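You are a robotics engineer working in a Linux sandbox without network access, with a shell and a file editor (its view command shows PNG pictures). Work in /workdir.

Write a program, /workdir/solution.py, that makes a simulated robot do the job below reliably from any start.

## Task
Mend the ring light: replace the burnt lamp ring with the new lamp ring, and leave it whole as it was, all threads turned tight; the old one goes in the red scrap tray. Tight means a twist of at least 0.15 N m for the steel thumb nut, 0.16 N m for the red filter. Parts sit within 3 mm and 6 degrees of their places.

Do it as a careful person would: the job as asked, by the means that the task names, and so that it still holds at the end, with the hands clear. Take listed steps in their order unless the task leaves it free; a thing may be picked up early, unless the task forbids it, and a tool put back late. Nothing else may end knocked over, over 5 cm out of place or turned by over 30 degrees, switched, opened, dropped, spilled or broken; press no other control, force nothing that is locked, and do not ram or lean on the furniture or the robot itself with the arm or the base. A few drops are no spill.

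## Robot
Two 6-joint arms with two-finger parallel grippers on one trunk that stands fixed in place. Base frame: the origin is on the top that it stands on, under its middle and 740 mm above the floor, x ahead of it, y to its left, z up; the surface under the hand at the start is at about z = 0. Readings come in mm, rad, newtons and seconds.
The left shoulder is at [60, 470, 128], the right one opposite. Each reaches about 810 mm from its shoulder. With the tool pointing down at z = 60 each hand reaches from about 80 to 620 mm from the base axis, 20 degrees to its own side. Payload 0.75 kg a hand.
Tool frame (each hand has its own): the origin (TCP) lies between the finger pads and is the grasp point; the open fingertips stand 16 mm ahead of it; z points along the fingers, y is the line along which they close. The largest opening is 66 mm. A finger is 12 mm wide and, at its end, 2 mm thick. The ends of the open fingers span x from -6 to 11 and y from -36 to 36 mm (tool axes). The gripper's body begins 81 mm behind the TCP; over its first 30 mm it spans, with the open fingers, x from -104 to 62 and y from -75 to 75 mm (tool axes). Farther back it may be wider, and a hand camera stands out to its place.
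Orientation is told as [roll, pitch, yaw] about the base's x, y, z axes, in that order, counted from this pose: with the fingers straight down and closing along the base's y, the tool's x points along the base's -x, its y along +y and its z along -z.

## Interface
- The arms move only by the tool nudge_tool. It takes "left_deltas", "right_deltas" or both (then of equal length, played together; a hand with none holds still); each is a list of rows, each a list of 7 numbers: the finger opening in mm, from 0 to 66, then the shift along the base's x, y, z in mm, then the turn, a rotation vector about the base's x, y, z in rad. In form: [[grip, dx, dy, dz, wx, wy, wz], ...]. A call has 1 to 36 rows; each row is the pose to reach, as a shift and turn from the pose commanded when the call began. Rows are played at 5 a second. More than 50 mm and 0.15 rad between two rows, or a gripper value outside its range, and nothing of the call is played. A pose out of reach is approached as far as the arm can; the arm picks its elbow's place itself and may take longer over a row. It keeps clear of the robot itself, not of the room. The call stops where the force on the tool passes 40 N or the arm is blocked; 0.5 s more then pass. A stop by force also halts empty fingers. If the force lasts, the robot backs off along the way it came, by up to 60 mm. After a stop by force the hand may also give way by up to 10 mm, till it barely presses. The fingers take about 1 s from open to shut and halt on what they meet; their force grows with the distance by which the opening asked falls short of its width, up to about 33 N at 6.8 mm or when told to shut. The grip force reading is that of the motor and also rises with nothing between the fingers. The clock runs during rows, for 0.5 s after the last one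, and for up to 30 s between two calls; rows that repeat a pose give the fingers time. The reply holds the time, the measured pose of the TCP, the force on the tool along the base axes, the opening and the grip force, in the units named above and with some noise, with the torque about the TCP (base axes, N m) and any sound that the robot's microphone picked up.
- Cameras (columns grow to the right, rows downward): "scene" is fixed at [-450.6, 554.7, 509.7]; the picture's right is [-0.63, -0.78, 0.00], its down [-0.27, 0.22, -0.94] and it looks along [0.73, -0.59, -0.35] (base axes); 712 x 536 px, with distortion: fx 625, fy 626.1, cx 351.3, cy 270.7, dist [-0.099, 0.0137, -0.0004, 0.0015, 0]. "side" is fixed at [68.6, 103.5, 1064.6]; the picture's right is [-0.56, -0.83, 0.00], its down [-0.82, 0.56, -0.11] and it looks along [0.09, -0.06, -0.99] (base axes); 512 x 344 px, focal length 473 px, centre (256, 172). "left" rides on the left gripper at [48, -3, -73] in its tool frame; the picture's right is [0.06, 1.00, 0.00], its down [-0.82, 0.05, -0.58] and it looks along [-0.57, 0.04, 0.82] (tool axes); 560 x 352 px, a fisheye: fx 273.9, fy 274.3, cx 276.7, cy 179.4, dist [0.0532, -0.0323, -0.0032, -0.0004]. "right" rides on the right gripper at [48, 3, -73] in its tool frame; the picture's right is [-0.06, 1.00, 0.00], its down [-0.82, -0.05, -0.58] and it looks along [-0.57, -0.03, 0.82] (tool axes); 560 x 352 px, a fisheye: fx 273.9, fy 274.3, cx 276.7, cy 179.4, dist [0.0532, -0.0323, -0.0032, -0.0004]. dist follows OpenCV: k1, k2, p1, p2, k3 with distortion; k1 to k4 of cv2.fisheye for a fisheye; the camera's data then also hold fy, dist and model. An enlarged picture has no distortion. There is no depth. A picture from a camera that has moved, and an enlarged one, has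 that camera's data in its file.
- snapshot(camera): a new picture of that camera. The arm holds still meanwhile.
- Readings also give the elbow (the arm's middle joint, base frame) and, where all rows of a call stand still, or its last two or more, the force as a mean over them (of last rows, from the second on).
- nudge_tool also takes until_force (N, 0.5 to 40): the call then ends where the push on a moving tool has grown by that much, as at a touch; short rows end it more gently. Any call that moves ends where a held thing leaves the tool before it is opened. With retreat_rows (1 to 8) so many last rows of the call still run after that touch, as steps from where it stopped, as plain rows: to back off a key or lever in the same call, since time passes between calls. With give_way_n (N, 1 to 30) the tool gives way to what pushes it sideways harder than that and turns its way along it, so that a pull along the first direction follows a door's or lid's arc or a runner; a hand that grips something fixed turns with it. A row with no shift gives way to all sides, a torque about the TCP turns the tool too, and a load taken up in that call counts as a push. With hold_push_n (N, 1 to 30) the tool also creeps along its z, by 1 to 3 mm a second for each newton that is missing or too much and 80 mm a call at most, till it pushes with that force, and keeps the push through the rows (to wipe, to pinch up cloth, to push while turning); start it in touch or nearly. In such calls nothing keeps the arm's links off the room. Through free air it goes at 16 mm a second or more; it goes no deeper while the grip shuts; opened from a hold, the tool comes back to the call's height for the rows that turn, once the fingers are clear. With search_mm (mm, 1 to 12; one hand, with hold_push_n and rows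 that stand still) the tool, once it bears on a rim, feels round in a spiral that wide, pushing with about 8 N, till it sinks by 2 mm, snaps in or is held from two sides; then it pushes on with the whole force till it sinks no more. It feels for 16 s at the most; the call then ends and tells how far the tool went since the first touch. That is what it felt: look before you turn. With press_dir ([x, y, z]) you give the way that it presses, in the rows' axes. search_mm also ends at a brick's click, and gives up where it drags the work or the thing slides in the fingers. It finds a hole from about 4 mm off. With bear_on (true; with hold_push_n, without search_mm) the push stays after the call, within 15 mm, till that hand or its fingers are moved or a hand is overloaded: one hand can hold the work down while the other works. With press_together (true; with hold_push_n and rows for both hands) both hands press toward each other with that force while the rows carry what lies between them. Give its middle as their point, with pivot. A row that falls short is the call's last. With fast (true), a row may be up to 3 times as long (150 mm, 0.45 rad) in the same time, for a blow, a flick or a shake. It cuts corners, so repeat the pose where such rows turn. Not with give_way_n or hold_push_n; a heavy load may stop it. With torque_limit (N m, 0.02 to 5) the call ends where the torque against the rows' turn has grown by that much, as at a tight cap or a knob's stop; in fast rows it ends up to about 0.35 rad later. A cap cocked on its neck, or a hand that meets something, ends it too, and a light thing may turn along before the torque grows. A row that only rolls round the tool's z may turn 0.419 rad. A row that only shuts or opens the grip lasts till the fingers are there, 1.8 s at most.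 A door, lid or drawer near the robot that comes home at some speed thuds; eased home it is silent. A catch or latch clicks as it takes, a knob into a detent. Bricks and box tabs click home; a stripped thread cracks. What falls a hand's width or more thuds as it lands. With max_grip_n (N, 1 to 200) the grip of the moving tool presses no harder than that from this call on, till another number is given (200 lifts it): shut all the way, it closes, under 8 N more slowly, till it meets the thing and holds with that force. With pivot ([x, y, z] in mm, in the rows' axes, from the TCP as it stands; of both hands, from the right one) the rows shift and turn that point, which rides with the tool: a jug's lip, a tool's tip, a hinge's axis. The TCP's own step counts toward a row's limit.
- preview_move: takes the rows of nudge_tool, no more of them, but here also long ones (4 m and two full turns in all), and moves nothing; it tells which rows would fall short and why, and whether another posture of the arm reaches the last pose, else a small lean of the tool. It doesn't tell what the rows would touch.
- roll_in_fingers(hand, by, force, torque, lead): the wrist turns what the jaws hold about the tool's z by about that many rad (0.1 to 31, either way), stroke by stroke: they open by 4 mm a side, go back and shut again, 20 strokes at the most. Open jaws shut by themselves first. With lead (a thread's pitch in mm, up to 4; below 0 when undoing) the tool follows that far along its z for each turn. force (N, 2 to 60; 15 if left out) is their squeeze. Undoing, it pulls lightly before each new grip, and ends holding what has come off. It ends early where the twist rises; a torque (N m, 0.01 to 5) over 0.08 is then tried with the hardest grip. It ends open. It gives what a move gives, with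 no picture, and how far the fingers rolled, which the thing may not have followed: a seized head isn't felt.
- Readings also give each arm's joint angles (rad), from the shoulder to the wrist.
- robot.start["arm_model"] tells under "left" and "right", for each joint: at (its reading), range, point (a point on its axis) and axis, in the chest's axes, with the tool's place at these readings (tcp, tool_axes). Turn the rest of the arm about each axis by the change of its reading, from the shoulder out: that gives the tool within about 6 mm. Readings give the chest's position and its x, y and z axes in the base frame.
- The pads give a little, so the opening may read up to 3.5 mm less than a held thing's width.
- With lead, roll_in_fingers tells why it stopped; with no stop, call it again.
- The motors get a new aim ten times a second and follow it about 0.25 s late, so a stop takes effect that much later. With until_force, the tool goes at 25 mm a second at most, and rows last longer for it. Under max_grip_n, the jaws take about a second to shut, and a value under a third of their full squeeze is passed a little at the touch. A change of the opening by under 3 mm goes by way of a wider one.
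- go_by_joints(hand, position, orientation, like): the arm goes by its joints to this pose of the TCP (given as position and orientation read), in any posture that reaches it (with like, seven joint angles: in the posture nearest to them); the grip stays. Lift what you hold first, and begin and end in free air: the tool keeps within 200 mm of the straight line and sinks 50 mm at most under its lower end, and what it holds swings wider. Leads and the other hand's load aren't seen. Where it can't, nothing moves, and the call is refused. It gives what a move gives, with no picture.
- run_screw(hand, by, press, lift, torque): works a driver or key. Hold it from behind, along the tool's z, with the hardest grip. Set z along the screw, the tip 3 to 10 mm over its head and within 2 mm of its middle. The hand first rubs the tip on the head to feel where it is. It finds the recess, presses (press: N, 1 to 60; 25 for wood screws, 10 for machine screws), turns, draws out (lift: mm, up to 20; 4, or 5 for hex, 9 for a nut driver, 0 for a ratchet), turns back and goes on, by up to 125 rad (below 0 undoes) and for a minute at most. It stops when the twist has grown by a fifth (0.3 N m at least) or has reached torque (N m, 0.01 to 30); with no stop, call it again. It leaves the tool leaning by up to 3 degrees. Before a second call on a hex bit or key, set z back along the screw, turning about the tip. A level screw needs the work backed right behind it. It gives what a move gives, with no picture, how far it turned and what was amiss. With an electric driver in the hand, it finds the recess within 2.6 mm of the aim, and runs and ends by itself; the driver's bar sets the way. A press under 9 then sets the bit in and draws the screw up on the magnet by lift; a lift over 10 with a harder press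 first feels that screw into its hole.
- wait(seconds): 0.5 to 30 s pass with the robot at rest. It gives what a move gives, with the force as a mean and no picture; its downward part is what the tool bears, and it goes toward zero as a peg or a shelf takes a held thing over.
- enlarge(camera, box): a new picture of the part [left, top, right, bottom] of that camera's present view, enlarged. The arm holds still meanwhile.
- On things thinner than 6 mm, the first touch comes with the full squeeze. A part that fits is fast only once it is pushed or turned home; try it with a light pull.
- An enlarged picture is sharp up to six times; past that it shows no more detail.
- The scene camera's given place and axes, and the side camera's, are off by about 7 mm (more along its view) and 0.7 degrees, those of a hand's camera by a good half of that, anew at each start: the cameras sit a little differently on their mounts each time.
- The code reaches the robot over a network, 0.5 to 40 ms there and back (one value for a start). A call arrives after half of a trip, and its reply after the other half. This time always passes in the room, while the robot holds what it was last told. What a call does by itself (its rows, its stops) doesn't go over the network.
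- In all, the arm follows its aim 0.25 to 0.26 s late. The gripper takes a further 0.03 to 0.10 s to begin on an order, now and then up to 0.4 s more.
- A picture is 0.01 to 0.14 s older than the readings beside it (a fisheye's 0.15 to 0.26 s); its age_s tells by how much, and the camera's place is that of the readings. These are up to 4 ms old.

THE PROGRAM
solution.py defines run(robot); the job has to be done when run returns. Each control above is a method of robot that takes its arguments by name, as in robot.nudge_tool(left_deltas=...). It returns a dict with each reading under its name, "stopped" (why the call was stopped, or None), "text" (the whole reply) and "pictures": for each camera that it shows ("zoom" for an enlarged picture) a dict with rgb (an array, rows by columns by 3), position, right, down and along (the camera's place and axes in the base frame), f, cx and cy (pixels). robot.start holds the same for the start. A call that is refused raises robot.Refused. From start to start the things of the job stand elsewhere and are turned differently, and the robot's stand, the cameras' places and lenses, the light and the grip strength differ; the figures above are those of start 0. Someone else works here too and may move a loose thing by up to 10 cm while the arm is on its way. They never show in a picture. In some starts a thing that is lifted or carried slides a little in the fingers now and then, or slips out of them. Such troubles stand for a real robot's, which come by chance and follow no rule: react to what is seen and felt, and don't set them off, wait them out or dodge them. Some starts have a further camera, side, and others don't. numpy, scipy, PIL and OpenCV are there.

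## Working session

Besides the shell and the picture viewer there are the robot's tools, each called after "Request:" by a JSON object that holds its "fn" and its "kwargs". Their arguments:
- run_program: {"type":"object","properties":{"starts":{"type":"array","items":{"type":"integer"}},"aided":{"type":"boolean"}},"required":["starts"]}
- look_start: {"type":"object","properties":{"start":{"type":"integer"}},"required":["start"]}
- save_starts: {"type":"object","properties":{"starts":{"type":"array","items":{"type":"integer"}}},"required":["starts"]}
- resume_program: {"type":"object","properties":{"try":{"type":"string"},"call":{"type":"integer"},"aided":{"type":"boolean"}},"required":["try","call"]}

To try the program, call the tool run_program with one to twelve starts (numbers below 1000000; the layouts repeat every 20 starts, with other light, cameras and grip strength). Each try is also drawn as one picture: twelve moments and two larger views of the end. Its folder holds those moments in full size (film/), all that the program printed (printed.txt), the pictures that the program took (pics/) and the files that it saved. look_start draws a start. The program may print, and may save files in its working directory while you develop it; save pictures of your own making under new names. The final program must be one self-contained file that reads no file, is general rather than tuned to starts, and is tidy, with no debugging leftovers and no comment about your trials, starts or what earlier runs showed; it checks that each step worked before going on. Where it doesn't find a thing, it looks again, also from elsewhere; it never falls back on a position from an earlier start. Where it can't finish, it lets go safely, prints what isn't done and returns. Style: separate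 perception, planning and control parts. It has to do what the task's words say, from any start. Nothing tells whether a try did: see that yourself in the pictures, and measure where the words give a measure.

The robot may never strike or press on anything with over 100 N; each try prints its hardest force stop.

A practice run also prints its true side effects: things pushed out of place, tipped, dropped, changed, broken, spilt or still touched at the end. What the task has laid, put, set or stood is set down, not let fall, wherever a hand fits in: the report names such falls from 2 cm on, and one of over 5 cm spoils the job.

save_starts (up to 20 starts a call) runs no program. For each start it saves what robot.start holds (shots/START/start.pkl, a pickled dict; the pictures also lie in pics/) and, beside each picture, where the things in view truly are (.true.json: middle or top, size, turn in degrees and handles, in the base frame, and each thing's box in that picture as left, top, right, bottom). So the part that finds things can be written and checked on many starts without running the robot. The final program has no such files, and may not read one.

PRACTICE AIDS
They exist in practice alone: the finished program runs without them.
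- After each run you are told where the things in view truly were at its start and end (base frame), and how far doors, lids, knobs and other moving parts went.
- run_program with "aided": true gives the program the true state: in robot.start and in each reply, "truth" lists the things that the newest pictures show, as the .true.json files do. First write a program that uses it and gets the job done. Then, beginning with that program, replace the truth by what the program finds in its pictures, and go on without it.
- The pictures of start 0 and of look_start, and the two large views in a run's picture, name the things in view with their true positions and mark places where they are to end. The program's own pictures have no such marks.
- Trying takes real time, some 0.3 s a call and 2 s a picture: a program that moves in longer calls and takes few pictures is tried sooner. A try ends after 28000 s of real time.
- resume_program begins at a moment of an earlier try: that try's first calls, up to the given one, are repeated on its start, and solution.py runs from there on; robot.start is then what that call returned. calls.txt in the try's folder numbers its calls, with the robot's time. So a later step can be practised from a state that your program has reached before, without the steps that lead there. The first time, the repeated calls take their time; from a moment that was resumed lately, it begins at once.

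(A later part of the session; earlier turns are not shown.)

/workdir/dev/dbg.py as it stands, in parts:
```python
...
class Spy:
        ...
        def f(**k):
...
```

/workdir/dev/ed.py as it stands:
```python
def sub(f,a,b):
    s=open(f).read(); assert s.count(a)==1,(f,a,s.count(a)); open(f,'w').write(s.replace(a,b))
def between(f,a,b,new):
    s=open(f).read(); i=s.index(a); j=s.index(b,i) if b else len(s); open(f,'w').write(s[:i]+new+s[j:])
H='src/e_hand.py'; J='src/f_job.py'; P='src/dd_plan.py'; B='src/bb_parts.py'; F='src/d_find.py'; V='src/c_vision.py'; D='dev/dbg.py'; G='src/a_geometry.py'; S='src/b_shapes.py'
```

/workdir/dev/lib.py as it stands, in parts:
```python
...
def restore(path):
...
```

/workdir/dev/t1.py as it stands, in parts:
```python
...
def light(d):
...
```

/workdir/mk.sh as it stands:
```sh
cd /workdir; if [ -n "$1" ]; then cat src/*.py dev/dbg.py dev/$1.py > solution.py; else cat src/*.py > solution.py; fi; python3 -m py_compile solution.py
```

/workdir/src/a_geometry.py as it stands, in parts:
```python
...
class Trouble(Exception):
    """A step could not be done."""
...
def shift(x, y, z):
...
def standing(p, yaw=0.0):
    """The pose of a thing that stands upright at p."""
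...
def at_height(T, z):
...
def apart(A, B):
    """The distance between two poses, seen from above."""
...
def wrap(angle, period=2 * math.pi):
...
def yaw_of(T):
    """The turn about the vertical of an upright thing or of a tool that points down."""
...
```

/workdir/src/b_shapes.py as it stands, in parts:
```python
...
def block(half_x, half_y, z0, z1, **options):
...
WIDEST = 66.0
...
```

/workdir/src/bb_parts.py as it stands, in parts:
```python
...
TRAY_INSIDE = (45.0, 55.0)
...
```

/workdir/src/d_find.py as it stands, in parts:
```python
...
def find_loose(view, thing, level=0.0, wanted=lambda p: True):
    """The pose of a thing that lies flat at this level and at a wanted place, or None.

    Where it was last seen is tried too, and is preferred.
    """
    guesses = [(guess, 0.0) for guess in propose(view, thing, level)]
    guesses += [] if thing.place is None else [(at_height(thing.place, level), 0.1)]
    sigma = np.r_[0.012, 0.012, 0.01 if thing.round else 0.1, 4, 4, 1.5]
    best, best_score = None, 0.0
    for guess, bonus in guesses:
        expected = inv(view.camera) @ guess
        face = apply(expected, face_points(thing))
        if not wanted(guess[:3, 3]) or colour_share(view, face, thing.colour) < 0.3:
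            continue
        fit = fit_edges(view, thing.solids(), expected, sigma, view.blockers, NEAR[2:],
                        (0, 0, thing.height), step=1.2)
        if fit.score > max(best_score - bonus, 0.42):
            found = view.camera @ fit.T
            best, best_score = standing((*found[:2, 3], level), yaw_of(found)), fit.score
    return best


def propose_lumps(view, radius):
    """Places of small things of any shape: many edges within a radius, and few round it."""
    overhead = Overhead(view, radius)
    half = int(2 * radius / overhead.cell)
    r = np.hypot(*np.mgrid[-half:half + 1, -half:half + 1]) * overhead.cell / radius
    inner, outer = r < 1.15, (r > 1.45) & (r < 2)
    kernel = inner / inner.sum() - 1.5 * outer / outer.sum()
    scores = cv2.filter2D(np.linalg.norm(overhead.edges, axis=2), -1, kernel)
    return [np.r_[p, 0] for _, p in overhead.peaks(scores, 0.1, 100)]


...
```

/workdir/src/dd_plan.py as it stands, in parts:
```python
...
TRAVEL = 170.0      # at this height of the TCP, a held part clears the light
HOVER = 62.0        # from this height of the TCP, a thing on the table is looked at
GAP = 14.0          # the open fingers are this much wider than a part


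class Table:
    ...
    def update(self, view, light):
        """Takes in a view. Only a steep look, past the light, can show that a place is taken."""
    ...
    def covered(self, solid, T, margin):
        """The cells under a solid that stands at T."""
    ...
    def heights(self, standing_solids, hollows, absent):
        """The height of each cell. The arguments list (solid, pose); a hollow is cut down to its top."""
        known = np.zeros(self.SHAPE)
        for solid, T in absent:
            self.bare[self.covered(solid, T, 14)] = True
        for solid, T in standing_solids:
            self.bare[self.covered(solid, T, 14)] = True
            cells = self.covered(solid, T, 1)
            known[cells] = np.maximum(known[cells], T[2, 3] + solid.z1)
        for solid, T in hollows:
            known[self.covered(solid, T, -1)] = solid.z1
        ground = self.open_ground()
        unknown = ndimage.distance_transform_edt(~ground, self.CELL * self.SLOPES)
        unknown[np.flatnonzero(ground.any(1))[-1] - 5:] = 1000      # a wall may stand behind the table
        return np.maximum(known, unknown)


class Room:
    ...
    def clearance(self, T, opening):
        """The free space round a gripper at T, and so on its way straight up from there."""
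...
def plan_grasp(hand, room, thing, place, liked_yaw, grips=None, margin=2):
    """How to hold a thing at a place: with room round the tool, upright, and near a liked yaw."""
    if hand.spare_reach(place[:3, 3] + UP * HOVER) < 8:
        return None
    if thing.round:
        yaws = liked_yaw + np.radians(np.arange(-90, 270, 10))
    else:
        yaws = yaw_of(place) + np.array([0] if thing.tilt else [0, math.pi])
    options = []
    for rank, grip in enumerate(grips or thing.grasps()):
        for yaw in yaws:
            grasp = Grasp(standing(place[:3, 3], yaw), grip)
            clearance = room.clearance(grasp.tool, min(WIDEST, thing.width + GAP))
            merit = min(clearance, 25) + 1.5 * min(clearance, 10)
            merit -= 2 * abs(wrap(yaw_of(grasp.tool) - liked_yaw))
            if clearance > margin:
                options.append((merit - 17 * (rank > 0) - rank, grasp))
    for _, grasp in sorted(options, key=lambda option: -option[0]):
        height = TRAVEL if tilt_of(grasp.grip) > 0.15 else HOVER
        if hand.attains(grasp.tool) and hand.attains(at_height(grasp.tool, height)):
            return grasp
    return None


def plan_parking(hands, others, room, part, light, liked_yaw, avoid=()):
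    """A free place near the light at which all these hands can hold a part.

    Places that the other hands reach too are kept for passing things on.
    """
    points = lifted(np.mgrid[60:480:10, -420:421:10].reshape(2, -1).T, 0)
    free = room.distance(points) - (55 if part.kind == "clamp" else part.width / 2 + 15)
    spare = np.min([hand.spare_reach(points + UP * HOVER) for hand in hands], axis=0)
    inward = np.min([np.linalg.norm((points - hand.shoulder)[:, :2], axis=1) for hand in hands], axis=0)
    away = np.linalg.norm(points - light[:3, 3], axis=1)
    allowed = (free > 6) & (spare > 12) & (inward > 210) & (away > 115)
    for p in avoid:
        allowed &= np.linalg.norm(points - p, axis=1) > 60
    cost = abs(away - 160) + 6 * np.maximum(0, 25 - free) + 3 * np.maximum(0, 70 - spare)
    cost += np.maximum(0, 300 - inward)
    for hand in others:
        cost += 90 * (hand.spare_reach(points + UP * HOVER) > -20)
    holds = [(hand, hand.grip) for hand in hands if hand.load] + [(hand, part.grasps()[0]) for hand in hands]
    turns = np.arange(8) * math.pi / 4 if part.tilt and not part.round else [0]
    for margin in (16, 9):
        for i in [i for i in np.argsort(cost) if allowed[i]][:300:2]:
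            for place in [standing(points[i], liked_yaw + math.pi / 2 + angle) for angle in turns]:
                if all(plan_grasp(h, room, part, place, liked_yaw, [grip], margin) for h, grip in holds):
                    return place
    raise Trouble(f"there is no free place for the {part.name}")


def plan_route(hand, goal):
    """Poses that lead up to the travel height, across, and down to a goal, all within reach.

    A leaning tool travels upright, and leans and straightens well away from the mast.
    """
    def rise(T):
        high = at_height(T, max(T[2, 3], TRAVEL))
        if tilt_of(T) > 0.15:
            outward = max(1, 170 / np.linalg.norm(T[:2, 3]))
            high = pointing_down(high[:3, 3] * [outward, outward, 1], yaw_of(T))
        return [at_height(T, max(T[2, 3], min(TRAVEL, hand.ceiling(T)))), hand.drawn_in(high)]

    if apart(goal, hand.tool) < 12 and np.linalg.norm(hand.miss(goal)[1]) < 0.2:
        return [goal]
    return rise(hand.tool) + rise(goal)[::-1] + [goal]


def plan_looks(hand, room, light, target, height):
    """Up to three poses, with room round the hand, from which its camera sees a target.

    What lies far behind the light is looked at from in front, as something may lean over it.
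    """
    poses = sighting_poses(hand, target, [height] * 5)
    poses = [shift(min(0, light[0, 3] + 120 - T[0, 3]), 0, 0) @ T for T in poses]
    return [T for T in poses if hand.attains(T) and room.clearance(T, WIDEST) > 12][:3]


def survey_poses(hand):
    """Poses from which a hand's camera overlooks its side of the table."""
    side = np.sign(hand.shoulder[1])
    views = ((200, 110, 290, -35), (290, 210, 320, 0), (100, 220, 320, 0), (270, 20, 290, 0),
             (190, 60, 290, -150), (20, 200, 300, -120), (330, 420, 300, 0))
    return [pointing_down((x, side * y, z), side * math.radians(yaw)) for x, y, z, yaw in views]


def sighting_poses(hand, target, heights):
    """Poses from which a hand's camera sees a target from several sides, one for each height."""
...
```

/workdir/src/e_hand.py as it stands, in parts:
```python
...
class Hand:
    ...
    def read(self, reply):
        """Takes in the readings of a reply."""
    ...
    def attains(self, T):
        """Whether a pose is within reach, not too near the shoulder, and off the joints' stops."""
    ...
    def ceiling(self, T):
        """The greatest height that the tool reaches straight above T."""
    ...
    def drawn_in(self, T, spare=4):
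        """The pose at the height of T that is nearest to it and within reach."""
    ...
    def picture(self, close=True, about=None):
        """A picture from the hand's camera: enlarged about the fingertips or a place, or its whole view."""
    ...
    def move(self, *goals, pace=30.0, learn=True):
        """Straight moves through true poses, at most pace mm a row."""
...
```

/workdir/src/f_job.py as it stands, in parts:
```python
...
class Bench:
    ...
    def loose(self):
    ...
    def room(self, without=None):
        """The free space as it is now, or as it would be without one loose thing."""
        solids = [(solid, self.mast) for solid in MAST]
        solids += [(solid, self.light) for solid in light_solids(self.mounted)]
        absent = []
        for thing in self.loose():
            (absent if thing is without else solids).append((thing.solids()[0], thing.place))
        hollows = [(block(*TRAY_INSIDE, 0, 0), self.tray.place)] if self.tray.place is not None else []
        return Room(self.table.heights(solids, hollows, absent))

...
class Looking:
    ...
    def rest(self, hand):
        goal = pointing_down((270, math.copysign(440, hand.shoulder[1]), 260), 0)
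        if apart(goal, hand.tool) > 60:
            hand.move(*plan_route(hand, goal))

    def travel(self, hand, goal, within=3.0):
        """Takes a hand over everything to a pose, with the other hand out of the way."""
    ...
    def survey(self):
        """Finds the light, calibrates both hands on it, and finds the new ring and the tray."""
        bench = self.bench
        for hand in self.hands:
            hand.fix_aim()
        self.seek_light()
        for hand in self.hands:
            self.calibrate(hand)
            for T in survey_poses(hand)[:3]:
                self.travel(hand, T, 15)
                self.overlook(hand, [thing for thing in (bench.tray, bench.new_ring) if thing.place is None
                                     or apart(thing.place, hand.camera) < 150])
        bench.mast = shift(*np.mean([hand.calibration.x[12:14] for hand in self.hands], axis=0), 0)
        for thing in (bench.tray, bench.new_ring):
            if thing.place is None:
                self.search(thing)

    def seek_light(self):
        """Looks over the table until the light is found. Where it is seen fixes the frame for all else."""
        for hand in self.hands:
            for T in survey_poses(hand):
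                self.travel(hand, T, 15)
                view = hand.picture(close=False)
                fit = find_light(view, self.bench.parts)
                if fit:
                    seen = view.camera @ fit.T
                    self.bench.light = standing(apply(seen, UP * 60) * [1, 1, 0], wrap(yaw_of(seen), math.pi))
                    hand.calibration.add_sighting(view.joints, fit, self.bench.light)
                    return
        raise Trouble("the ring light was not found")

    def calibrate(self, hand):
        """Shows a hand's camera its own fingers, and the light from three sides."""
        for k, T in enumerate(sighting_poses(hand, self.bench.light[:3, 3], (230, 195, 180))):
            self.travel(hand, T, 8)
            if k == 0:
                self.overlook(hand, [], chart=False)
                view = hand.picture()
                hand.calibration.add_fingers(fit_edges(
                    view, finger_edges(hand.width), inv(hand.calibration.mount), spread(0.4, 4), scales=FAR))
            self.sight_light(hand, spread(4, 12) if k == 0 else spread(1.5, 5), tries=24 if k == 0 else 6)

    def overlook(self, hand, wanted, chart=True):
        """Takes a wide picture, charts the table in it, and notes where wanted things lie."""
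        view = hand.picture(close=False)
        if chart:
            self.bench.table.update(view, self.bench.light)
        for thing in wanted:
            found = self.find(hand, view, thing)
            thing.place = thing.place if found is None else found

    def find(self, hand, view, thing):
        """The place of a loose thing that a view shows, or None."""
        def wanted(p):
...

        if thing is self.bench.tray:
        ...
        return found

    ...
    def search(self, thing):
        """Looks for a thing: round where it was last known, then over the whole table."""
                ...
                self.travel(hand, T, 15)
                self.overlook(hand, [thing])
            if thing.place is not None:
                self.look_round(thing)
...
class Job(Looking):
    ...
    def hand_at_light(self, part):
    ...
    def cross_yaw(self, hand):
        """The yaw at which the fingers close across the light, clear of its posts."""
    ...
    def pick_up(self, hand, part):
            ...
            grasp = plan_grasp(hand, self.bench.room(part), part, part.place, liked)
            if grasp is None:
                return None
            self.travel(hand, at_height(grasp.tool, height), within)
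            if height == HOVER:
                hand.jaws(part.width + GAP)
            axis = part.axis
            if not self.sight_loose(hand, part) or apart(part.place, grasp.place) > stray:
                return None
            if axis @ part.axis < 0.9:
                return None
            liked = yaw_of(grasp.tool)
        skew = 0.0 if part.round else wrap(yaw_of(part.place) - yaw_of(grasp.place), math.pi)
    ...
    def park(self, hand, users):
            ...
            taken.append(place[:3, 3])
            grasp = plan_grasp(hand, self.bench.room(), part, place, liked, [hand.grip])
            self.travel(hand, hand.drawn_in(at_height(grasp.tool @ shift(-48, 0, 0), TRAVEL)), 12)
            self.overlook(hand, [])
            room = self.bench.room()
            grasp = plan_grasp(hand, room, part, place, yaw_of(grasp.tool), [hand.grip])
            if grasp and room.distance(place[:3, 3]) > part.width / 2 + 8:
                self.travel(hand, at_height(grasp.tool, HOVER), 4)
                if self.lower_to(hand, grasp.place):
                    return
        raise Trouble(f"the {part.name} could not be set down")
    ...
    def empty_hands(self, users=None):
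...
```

View /workdir/v/a.png

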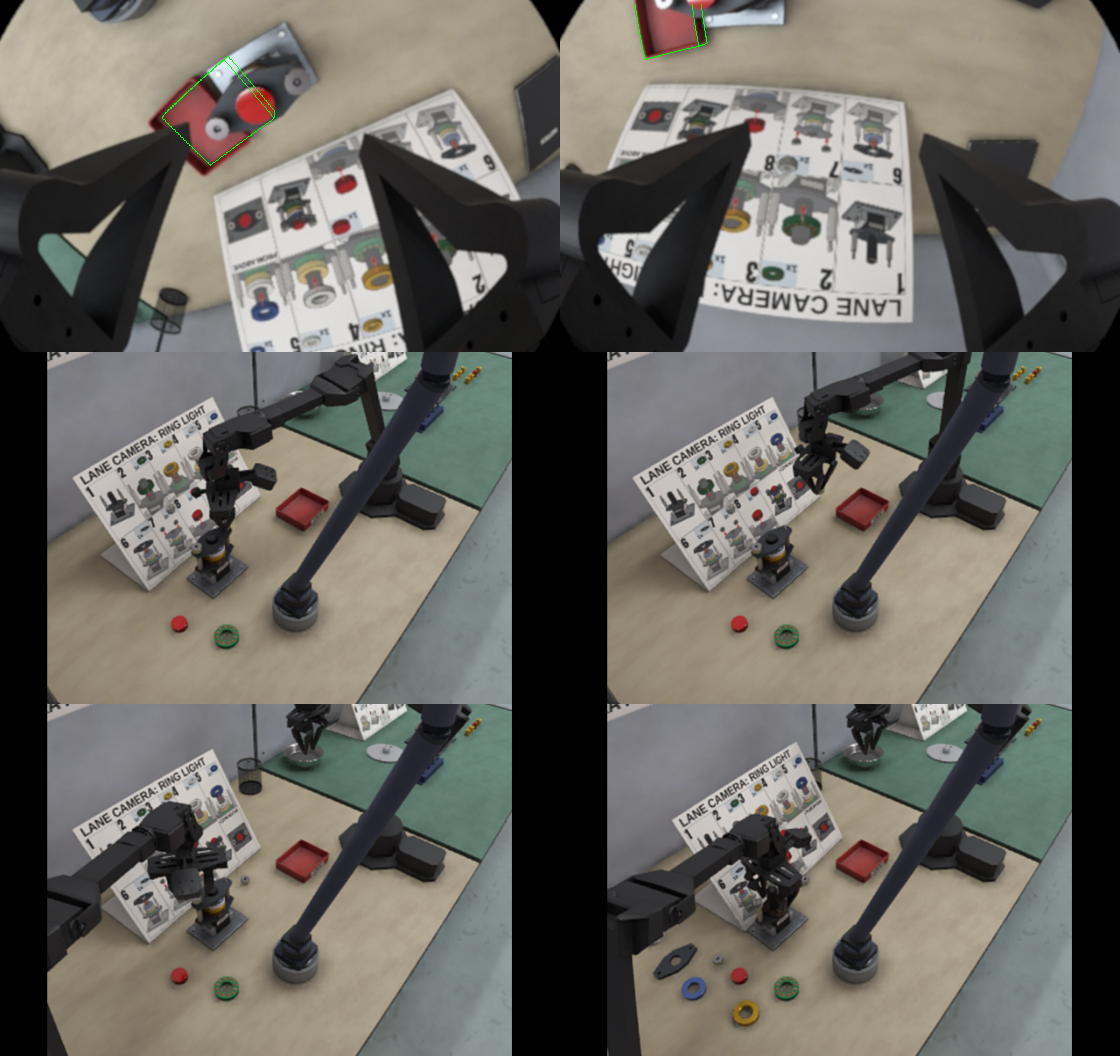

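```bash
cd /workdir; cp -r src /tmp/src_bak7; python3 - <<'E'
exec(open('dev/ed.py').read())
sub(P,'''GAP = 14.0          # the open fingers are this much wider than a part
''','''GAP = 14.0          # the open fingers are this much wider than a part
BEHIND = 90.0       # from this far behind the light on, tall things may stand in the way
''')
sub(P,'''            known[self.covered(solid, T, -1)] = solid.z1
''','''            cells = self.covered(solid, T, -1)
            known[cells] *= known[cells] > T[2, 3] + solid.z1 + 1
''')
sub(P,'''"""The height of each cell. The arguments list (solid, pose); a hollow is cut down to its top."""''','''"""The height of each cell. The arguments list (solid, pose); a hollow cuts out what is no higher."""''')
sub(J,'''        hollows = [(block(*TRAY_INSIDE, 0, 0), self.tray.place)] if self.tray.place is not None else []
''','''        hollows = [(block(*TRAY_INSIDE, 0, self.tray.height), self.tray.place)] * (self.tray in self.loose())
''')
sub(P,'''            merit -= 2 * abs(wrap(yaw_of(grasp.tool) - liked_yaw))
''','''            merit -= 2 * abs(wrap(yaw_of(grasp.tool) - liked_yaw)) if thing.round else 6 * (yaw - yaws[0])
''')
sub(P,'''    """How to hold a thing at a place: with room round the tool, upright, and near a liked yaw."""
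''','''    """How to hold a thing at a place: with room round the tool, and upright.

    A round thing is held near a liked yaw, another one the same way round as before.
    """
''')
sub(P,'''    cost += np.maximum(0, 300 - inward)
''','''    cost += np.maximum(0, 300 - inward) + 3 * np.maximum(0, points[:, 0] - light[0, 3] - BEHIND)
''')
sub(P,'''def plan_route(hand, goal):
    """Poses that lead up to the travel height, across, and down to a goal, all within reach.

    A leaning tool travels upright, and leans and straightens well away from the mast.
    """
''','''def plan_route(hand, goal, light):
    """Poses that lead up to the travel height, across, and down to a goal, all within reach.

    A leaning tool travels upright, and leans and straightens well away from the mast.
    Behind the light the tool goes only straight in and out, so that it cuts no corner.
    """
''')
sub(P,'''        return [at_height(T, max(T[2, 3], min(TRAVEL, hand.ceiling(T)))), hand.drawn_in(high)]
''','''        high = hand.drawn_in(high)
        return [at_height(T, max(T[2, 3], min(TRAVEL, hand.ceiling(T)))), high, in_front(high, light)]
''')
sub(P,'''def plan_route(''','''def in_front(T, light):
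    """A pose drawn back, as far as is needed, from what stands behind the light."""
    return T if light is None else shift(min(0, light[0, 3] + BEHIND - T[0, 3]), 0, 0) @ T


def plan_route(''')
between(P,'def plan_looks(','def survey_poses','''def plan_looks(hand, room, light, target, height):
    """Up to three poses, with room round the hand, from which its camera sees a target."""
    poses = [in_front(T, light) for T in sighting_poses(hand, target, [height] * 5)]
    return [T for T in poses if hand.attains(T) and room.clearance(T, WIDEST) > 12][:3]


''')
sub(J,'''            hand.move(*plan_route(hand, goal))

''','''            hand.move(*plan_route(hand, goal, self.bench.light))

''')
sub(J,'''        hand.move(*plan_route(hand, goal))
''','''        hand.move(*plan_route(hand, goal, self.bench.light))
''')
between(J,'''        self.seek_light()
''','''    def seek_light''','''        self.seek_light()
        sightings = {bench.tray: [], bench.new_ring: []}
        for hand in self.hands:
            self.calibrate(hand)
            for T in survey_poses(hand)[:3]:
                self.travel(hand, T, 15)
                view = self.overlook(hand)
                for thing, seen in sightings.items():
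                    found = self.find(hand, view, thing)
                    seen += [] if found is None else [(found, apart(found, view.camera))]
        bench.mast = shift(*np.mean([hand.calibration.x[12:14] for hand in self.hands], axis=0), 0)
        for thing, seen in sightings.items():
            thing.place = most_agreed(seen)
        for thing in sightings:
            if thing.place is None:
                self.search(thing)

''')
sub(J,'''                self.overlook(hand, [], chart=False)
''','''                hand.picture(close=False)       # shows the camera the table's colour
''')
between(J,'    def overlook(','    def find(','''    def overlook(self, hand):
        """Takes a wide picture and charts the table in it."""
        view = hand.picture(close=False)
        self.bench.table.update(view, self.bench.light)
        return view

''')
sub(J,'''                view = hand.picture(close=False)
                self.bench.table.update(view, self.bench.light)
                found = self.find(hand, view, thing)
                if found is not None and apart''','''                found = self.find(hand, self.overlook(hand), thing)
                if found is not None and apart''')
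sub(J,'''                self.overlook(hand, [thing])
''','''                thing.place = self.find(hand, self.overlook(hand), thing)
''')
sub(J,'''            grasp = plan_grasp(hand, self.bench.room(), part, place, liked, [hand.grip])
            self.travel(hand, hand.drawn_in(at_height(grasp.tool @ shift(-48, 0, 0), TRAVEL)), 12)
            self.overlook(hand, [])
''','''            room = self.bench.room()
            grasp = plan_grasp(hand, room, part, place, liked, [hand.grip])
            look = hand.drawn_in(at_height(grasp.tool @ shift(-48, 0, 0), TRAVEL))
            self.travel(hand, in_front(look, self.bench.light) if room.clearance(look, WIDEST) < 25 else look, 12)
            self.overlook(hand)
''')
sub(J,'''            if grasp is None:
                raise Trouble("there is no room for the hand in the tray")
            self.travel(hand, shift(0, 0, 75) @ grasp.tool, 4)
            found = self.find(hand, hand.picture(close=False), tray)
            if found is None:
                self.empty_hands(self.hands)
                self.search(tray)
                continue
            tray.place = found
            if apart(found, before) + 50 * abs(wrap(yaw_of(found) - yaw_of(before), math.pi)) < 7:
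''','''            if grasp:
                self.travel(hand, shift(0, 0, 75) @ grasp.tool, 4)
            found = tray.place = grasp and self.find(hand, hand.picture(close=False), tray)
            if found is None:
                tray.lost_at = before[:3, 3]
            elif apart(found, before) + 50 * abs(wrap(yaw_of(found) - yaw_of(before), math.pi)) < 7:
''')
sub(F,'''            best, best_score = standing((*found[:2, 3], level), yaw_of(found)), fit.score
''','''            yaw = last_yaw + wrap(yaw_of(found) - last_yaw, math.pi)
            best, best_score = standing((*found[:2, 3], level), yaw), fit.score
''')
sub(F,'''    best, best_score = None, 0.0
''','''    best, best_score, last_yaw = None, 0.0, 0.0 if thing.place is None else yaw_of(thing.place)
''')
sub(F,'''def propose_lumps(''','''def most_agreed(sightings):
    """Of (pose, distance seen from) pairs, the pose that the others agree with best, or None."""
    def doubt(sighting):
        return sum(min(apart(sighting[0], other), 40) for other, _ in sightings) + 0.05 * sighting[1]

    return min(sightings, key=doubt)[0] if sightings else None


def propose_lumps(''')
E
grep -n "overlook" src/*.py dev/dbg.py; sed -n '/def scrap/,/def empty_hands/p' src/f_job.py; sed -n '/def park/,/def scrap/p' src/f_job.py
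```

```text
src/dd_plan.py:192:    """Poses from which a hand's camera overlooks its side of the table."""
src/f_job.py:83:                view = self.overlook(hand)
src/f_job.py:119:    def overlook(self, hand):
src/f_job.py:209:                found = self.find(hand, self.overlook(hand), thing)
src/f_job.py:226:                thing.place = self.find(hand, self.overlook(hand), thing)
src/f_job.py:349:            self.overlook(hand)
    def scrap(self, part):
        """Sets a part down in the tray."""
        tray = self.bench.tray
        for _ in range(6):
            if part.place is not None and self.bench.in_tray(part.place[:3, 3]):
                return
            if tray.place is None:
                self.empty_hands(self.hands)
                self.search(tray)
            above = tray.place[:3, 3] + UP * 90
            hand = next((h for h in self.hands if h.load and h.spare_reach(above) > 8), None)
            if hand is None:
                self.empty_hands(self.hands)
                hand = self.nearest(above)
                self.fetch(hand, part)
            before = tray.place
            grasp = plan_grasp(hand, self.bench.room(), part, before @ shift(0, 0, TRAY_FLOOR),
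                               self.cross_yaw(hand), [hand.grip])
            if grasp:
                self.travel(hand, shift(0, 0, 75) @ grasp.tool, 4)
            found = tray.place = grasp and self.find(hand, hand.picture(close=False), tray)
            if found is None:
                tray.lost_at = before[:3, 3]
            elif apart(found, before) + 50 * abs(wrap(yaw_of(found) - yaw_of(before), math.pi)) < 7:
                self.lower_to(hand, standing(found[:3, 3] + UP * TRAY_FLOOR, yaw_of(grasp.place)))
        raise Trouble(f"the {part.name} could not be set into the tray")

    def empty_hands(self, users=None):
    def park(self, hand, users):
        """Sets the load down on a free place where the users can take it up again."""
        part, liked, taken = hand.load, self.cross_yaw(hand), []
        others = [h for h in self.hands if h not in users]
        for _ in range(5):
            place = plan_parking(users, others, self.bench.room(), part, self.bench.light, liked, taken)
            taken.append(place[:3, 3])
            room = self.bench.room()
            grasp = plan_grasp(hand, room, part, place, liked, [hand.grip])
            look = hand.drawn_in(at_height(grasp.tool @ shift(-48, 0, 0), TRAVEL))
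            self.travel(hand, in_front(look, self.bench.light) if room.clearance(look, WIDEST) < 25 else look, 12)
            self.overlook(hand)
            room = self.bench.room()
            grasp = plan_grasp(hand, room, part, place, yaw_of(grasp.tool), [hand.grip])
            if grasp and room.distance(place[:3, 3]) > part.width / 2 + 8:
                self.travel(hand, at_height(grasp.tool, HOVER), 4)
                if self.lower_to(hand, grasp.place):
                    return
        raise Trouble(f"the {part.name} could not be set down")

    def scrap(self, part):
```

```bash
cd /workdir; python3 - <<'E'
exec(open('dev/ed.py').read())
sub(J,'''            found = tray.place = grasp and self.find(hand, hand.picture(close=False), tray)
            if found is None:
                tray.lost_at = before[:3, 3]
            elif apart(found, before)''','''            found = self.find(hand, hand.picture(close=False), tray) if grasp else None
            if found is None:
                self.empty_hands(self.hands)
                self.search(tray)
                continue
            tray.place = found
            if apart(found, before)''')
sub(J,'''            room = self.bench.room()
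            grasp = plan_grasp(hand, room, part, place, liked, [hand.grip])
            look = hand.drawn_in(at_height(grasp.tool @ shift(-48, 0, 0), TRAVEL))
            self.travel(hand, in_front(look, self.bench.light) if room.clearance(look, WIDEST) < 25 else look, 12)
''','''            grasp = plan_grasp(hand, self.bench.room(), part, place, liked, [hand.grip])
            look = hand.drawn_in(at_height(grasp.tool @ shift(-48, 0, 0), TRAVEL))
            self.travel(hand, in_front(look, self.bench.light), 12)
''')
E
sh mk.sh full && echo built; awk 'length>110{print FILENAME":"FNR": "length}' src/*.py
cat > dev/t68.py <<'E'
# offline: park all parts in turn on each run's chart, and print the places
exec(open('/workdir/dev/lib.py').read())
import glob
for run in sorted(glob.glob('runs/03[12]_*')):
    ck=min(glob.glob(run+'/ck_*.pkl'),key=lambda f:int(f.split('_')[-1][:-4])); j=restore(ck); b=j.bench; out=[]
    for part in b.parts[::-1]:
        hand=j.hand_at_light(part); b.mounted.remove(part); users=j.hands if part is b.parts[0] else [hand]
        try:
            pl=plan_parking(users,[h for h in j.hands if h not in users],b.room(),part,b.light,j.cross_yaw(hand))
            g=plan_grasp(hand,b.room(),part,pl,j.cross_yaw(hand),[part.grasp()]); part.place=g.place
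            out.append('%d,%d'%(pl[0,3]-b.light[0,3],pl[1,3]-b.light[1,3])+('F' if part.kind=='clamp' and abs(wrap(yaw_of(g.tool)-j.cross_yaw(hand)))>1 else ''))
        except Trouble as e: out.append('NONE')
    print(run[5:],*out,flush=True)
E
time python3 dev/t68.py
```

```text
built
031_start120 -1,160 78,140 -111,110 -211,100 58,220 -131,-89 -81,190 -41,-129
031_start121 37,155 -112,-174 -112,115 -52,185 -192,105 27,245 -142,-74 -152,15
031_start122 -91,131 -61,-148 48,151 -31,211 108,101 -181,141 88,221 -151,-48
031_start124 -129,92 50,152 -19,152 60,242 -159,12 -109,-117 -99,172 -19,-127
031_start125 -134,85 85,135 -34,155 35,215 -214,45 -114,-114 -144,-24 -34,-124
031_start126 17,158 -132,88 -52,148 57,248 -162,-1 -132,168 -192,68 -142,-131
031_start127 -20,158 -120,-151 59,148 -120,118 39,228 -70,228 -210,108 -220,-1
031_start128 31,-156 -118,-106 71,143 -208,-126 91,-216 91,-106 -158,-16 -208,63
031_start129 -68,144 41,154 -128,94 -218,74 -8,214 101,104 91,214 -238,-95
031_start83 -95,128 74,-141 24,158 -195,108 94,118 -45,198 84,218 -155,-31
031_start91 -102,121 47,151 -22,161 -202,111 17,231 -82,211 97,91 -232,-48
031_start93 -141,-130 98,-70 78,139 88,-260 -141,59 -141,-40 -201,-190 -71,109
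032_start130 79,140 -130,90 9,160 -80,170 89,220 119,60 -120,10 129,-79
032_start131 59,148 -20,158 -110,118 -210,118 19,228 -90,198 99,78 -210,-111
032_start132 -12,159 57,149 -132,89 -122,-100 57,229 107,89 -202,69 -42,-120
032_start133 -133,-128 96,-68 76,141 86,-278 -133,51 -143,-38 -203,-178 -73,101
032_start134 53,151 -136,81 -76,141 -16,221 -216,71 83,231 -156,-28 -106,-108
032_start135 -33,156 36,-153 36,156 86,236 -103,206 -3,236 -103,-83 -113,36
032_start136 -76,140 53,-149 3,160 -166,110 23,240 -146,-69 -66,230 -116,10
032_start137 29,157 -140,77 89,117 -70,147 89,217 -130,-92 -160,-2 109,-62
032_start138 69,143 0,153 89,83 69,243 -100,-116 -80,183 -160,33 NONE
032_start139 53,149 -136,79 73,219 -66,-140 -6,209 -136,159 -116,9 33,-130
032_start143 -12,159 -2,-160 77,139 -122,99 57,219 -72,219 -222,109 -152,-50
032_start93 -131,-120 98,-70 58,149 88,-260 -141,59 -151,-40 -201,-170 -71,109
real	2m11.800s
user	2m2.267s
sys	0m6.591s
```

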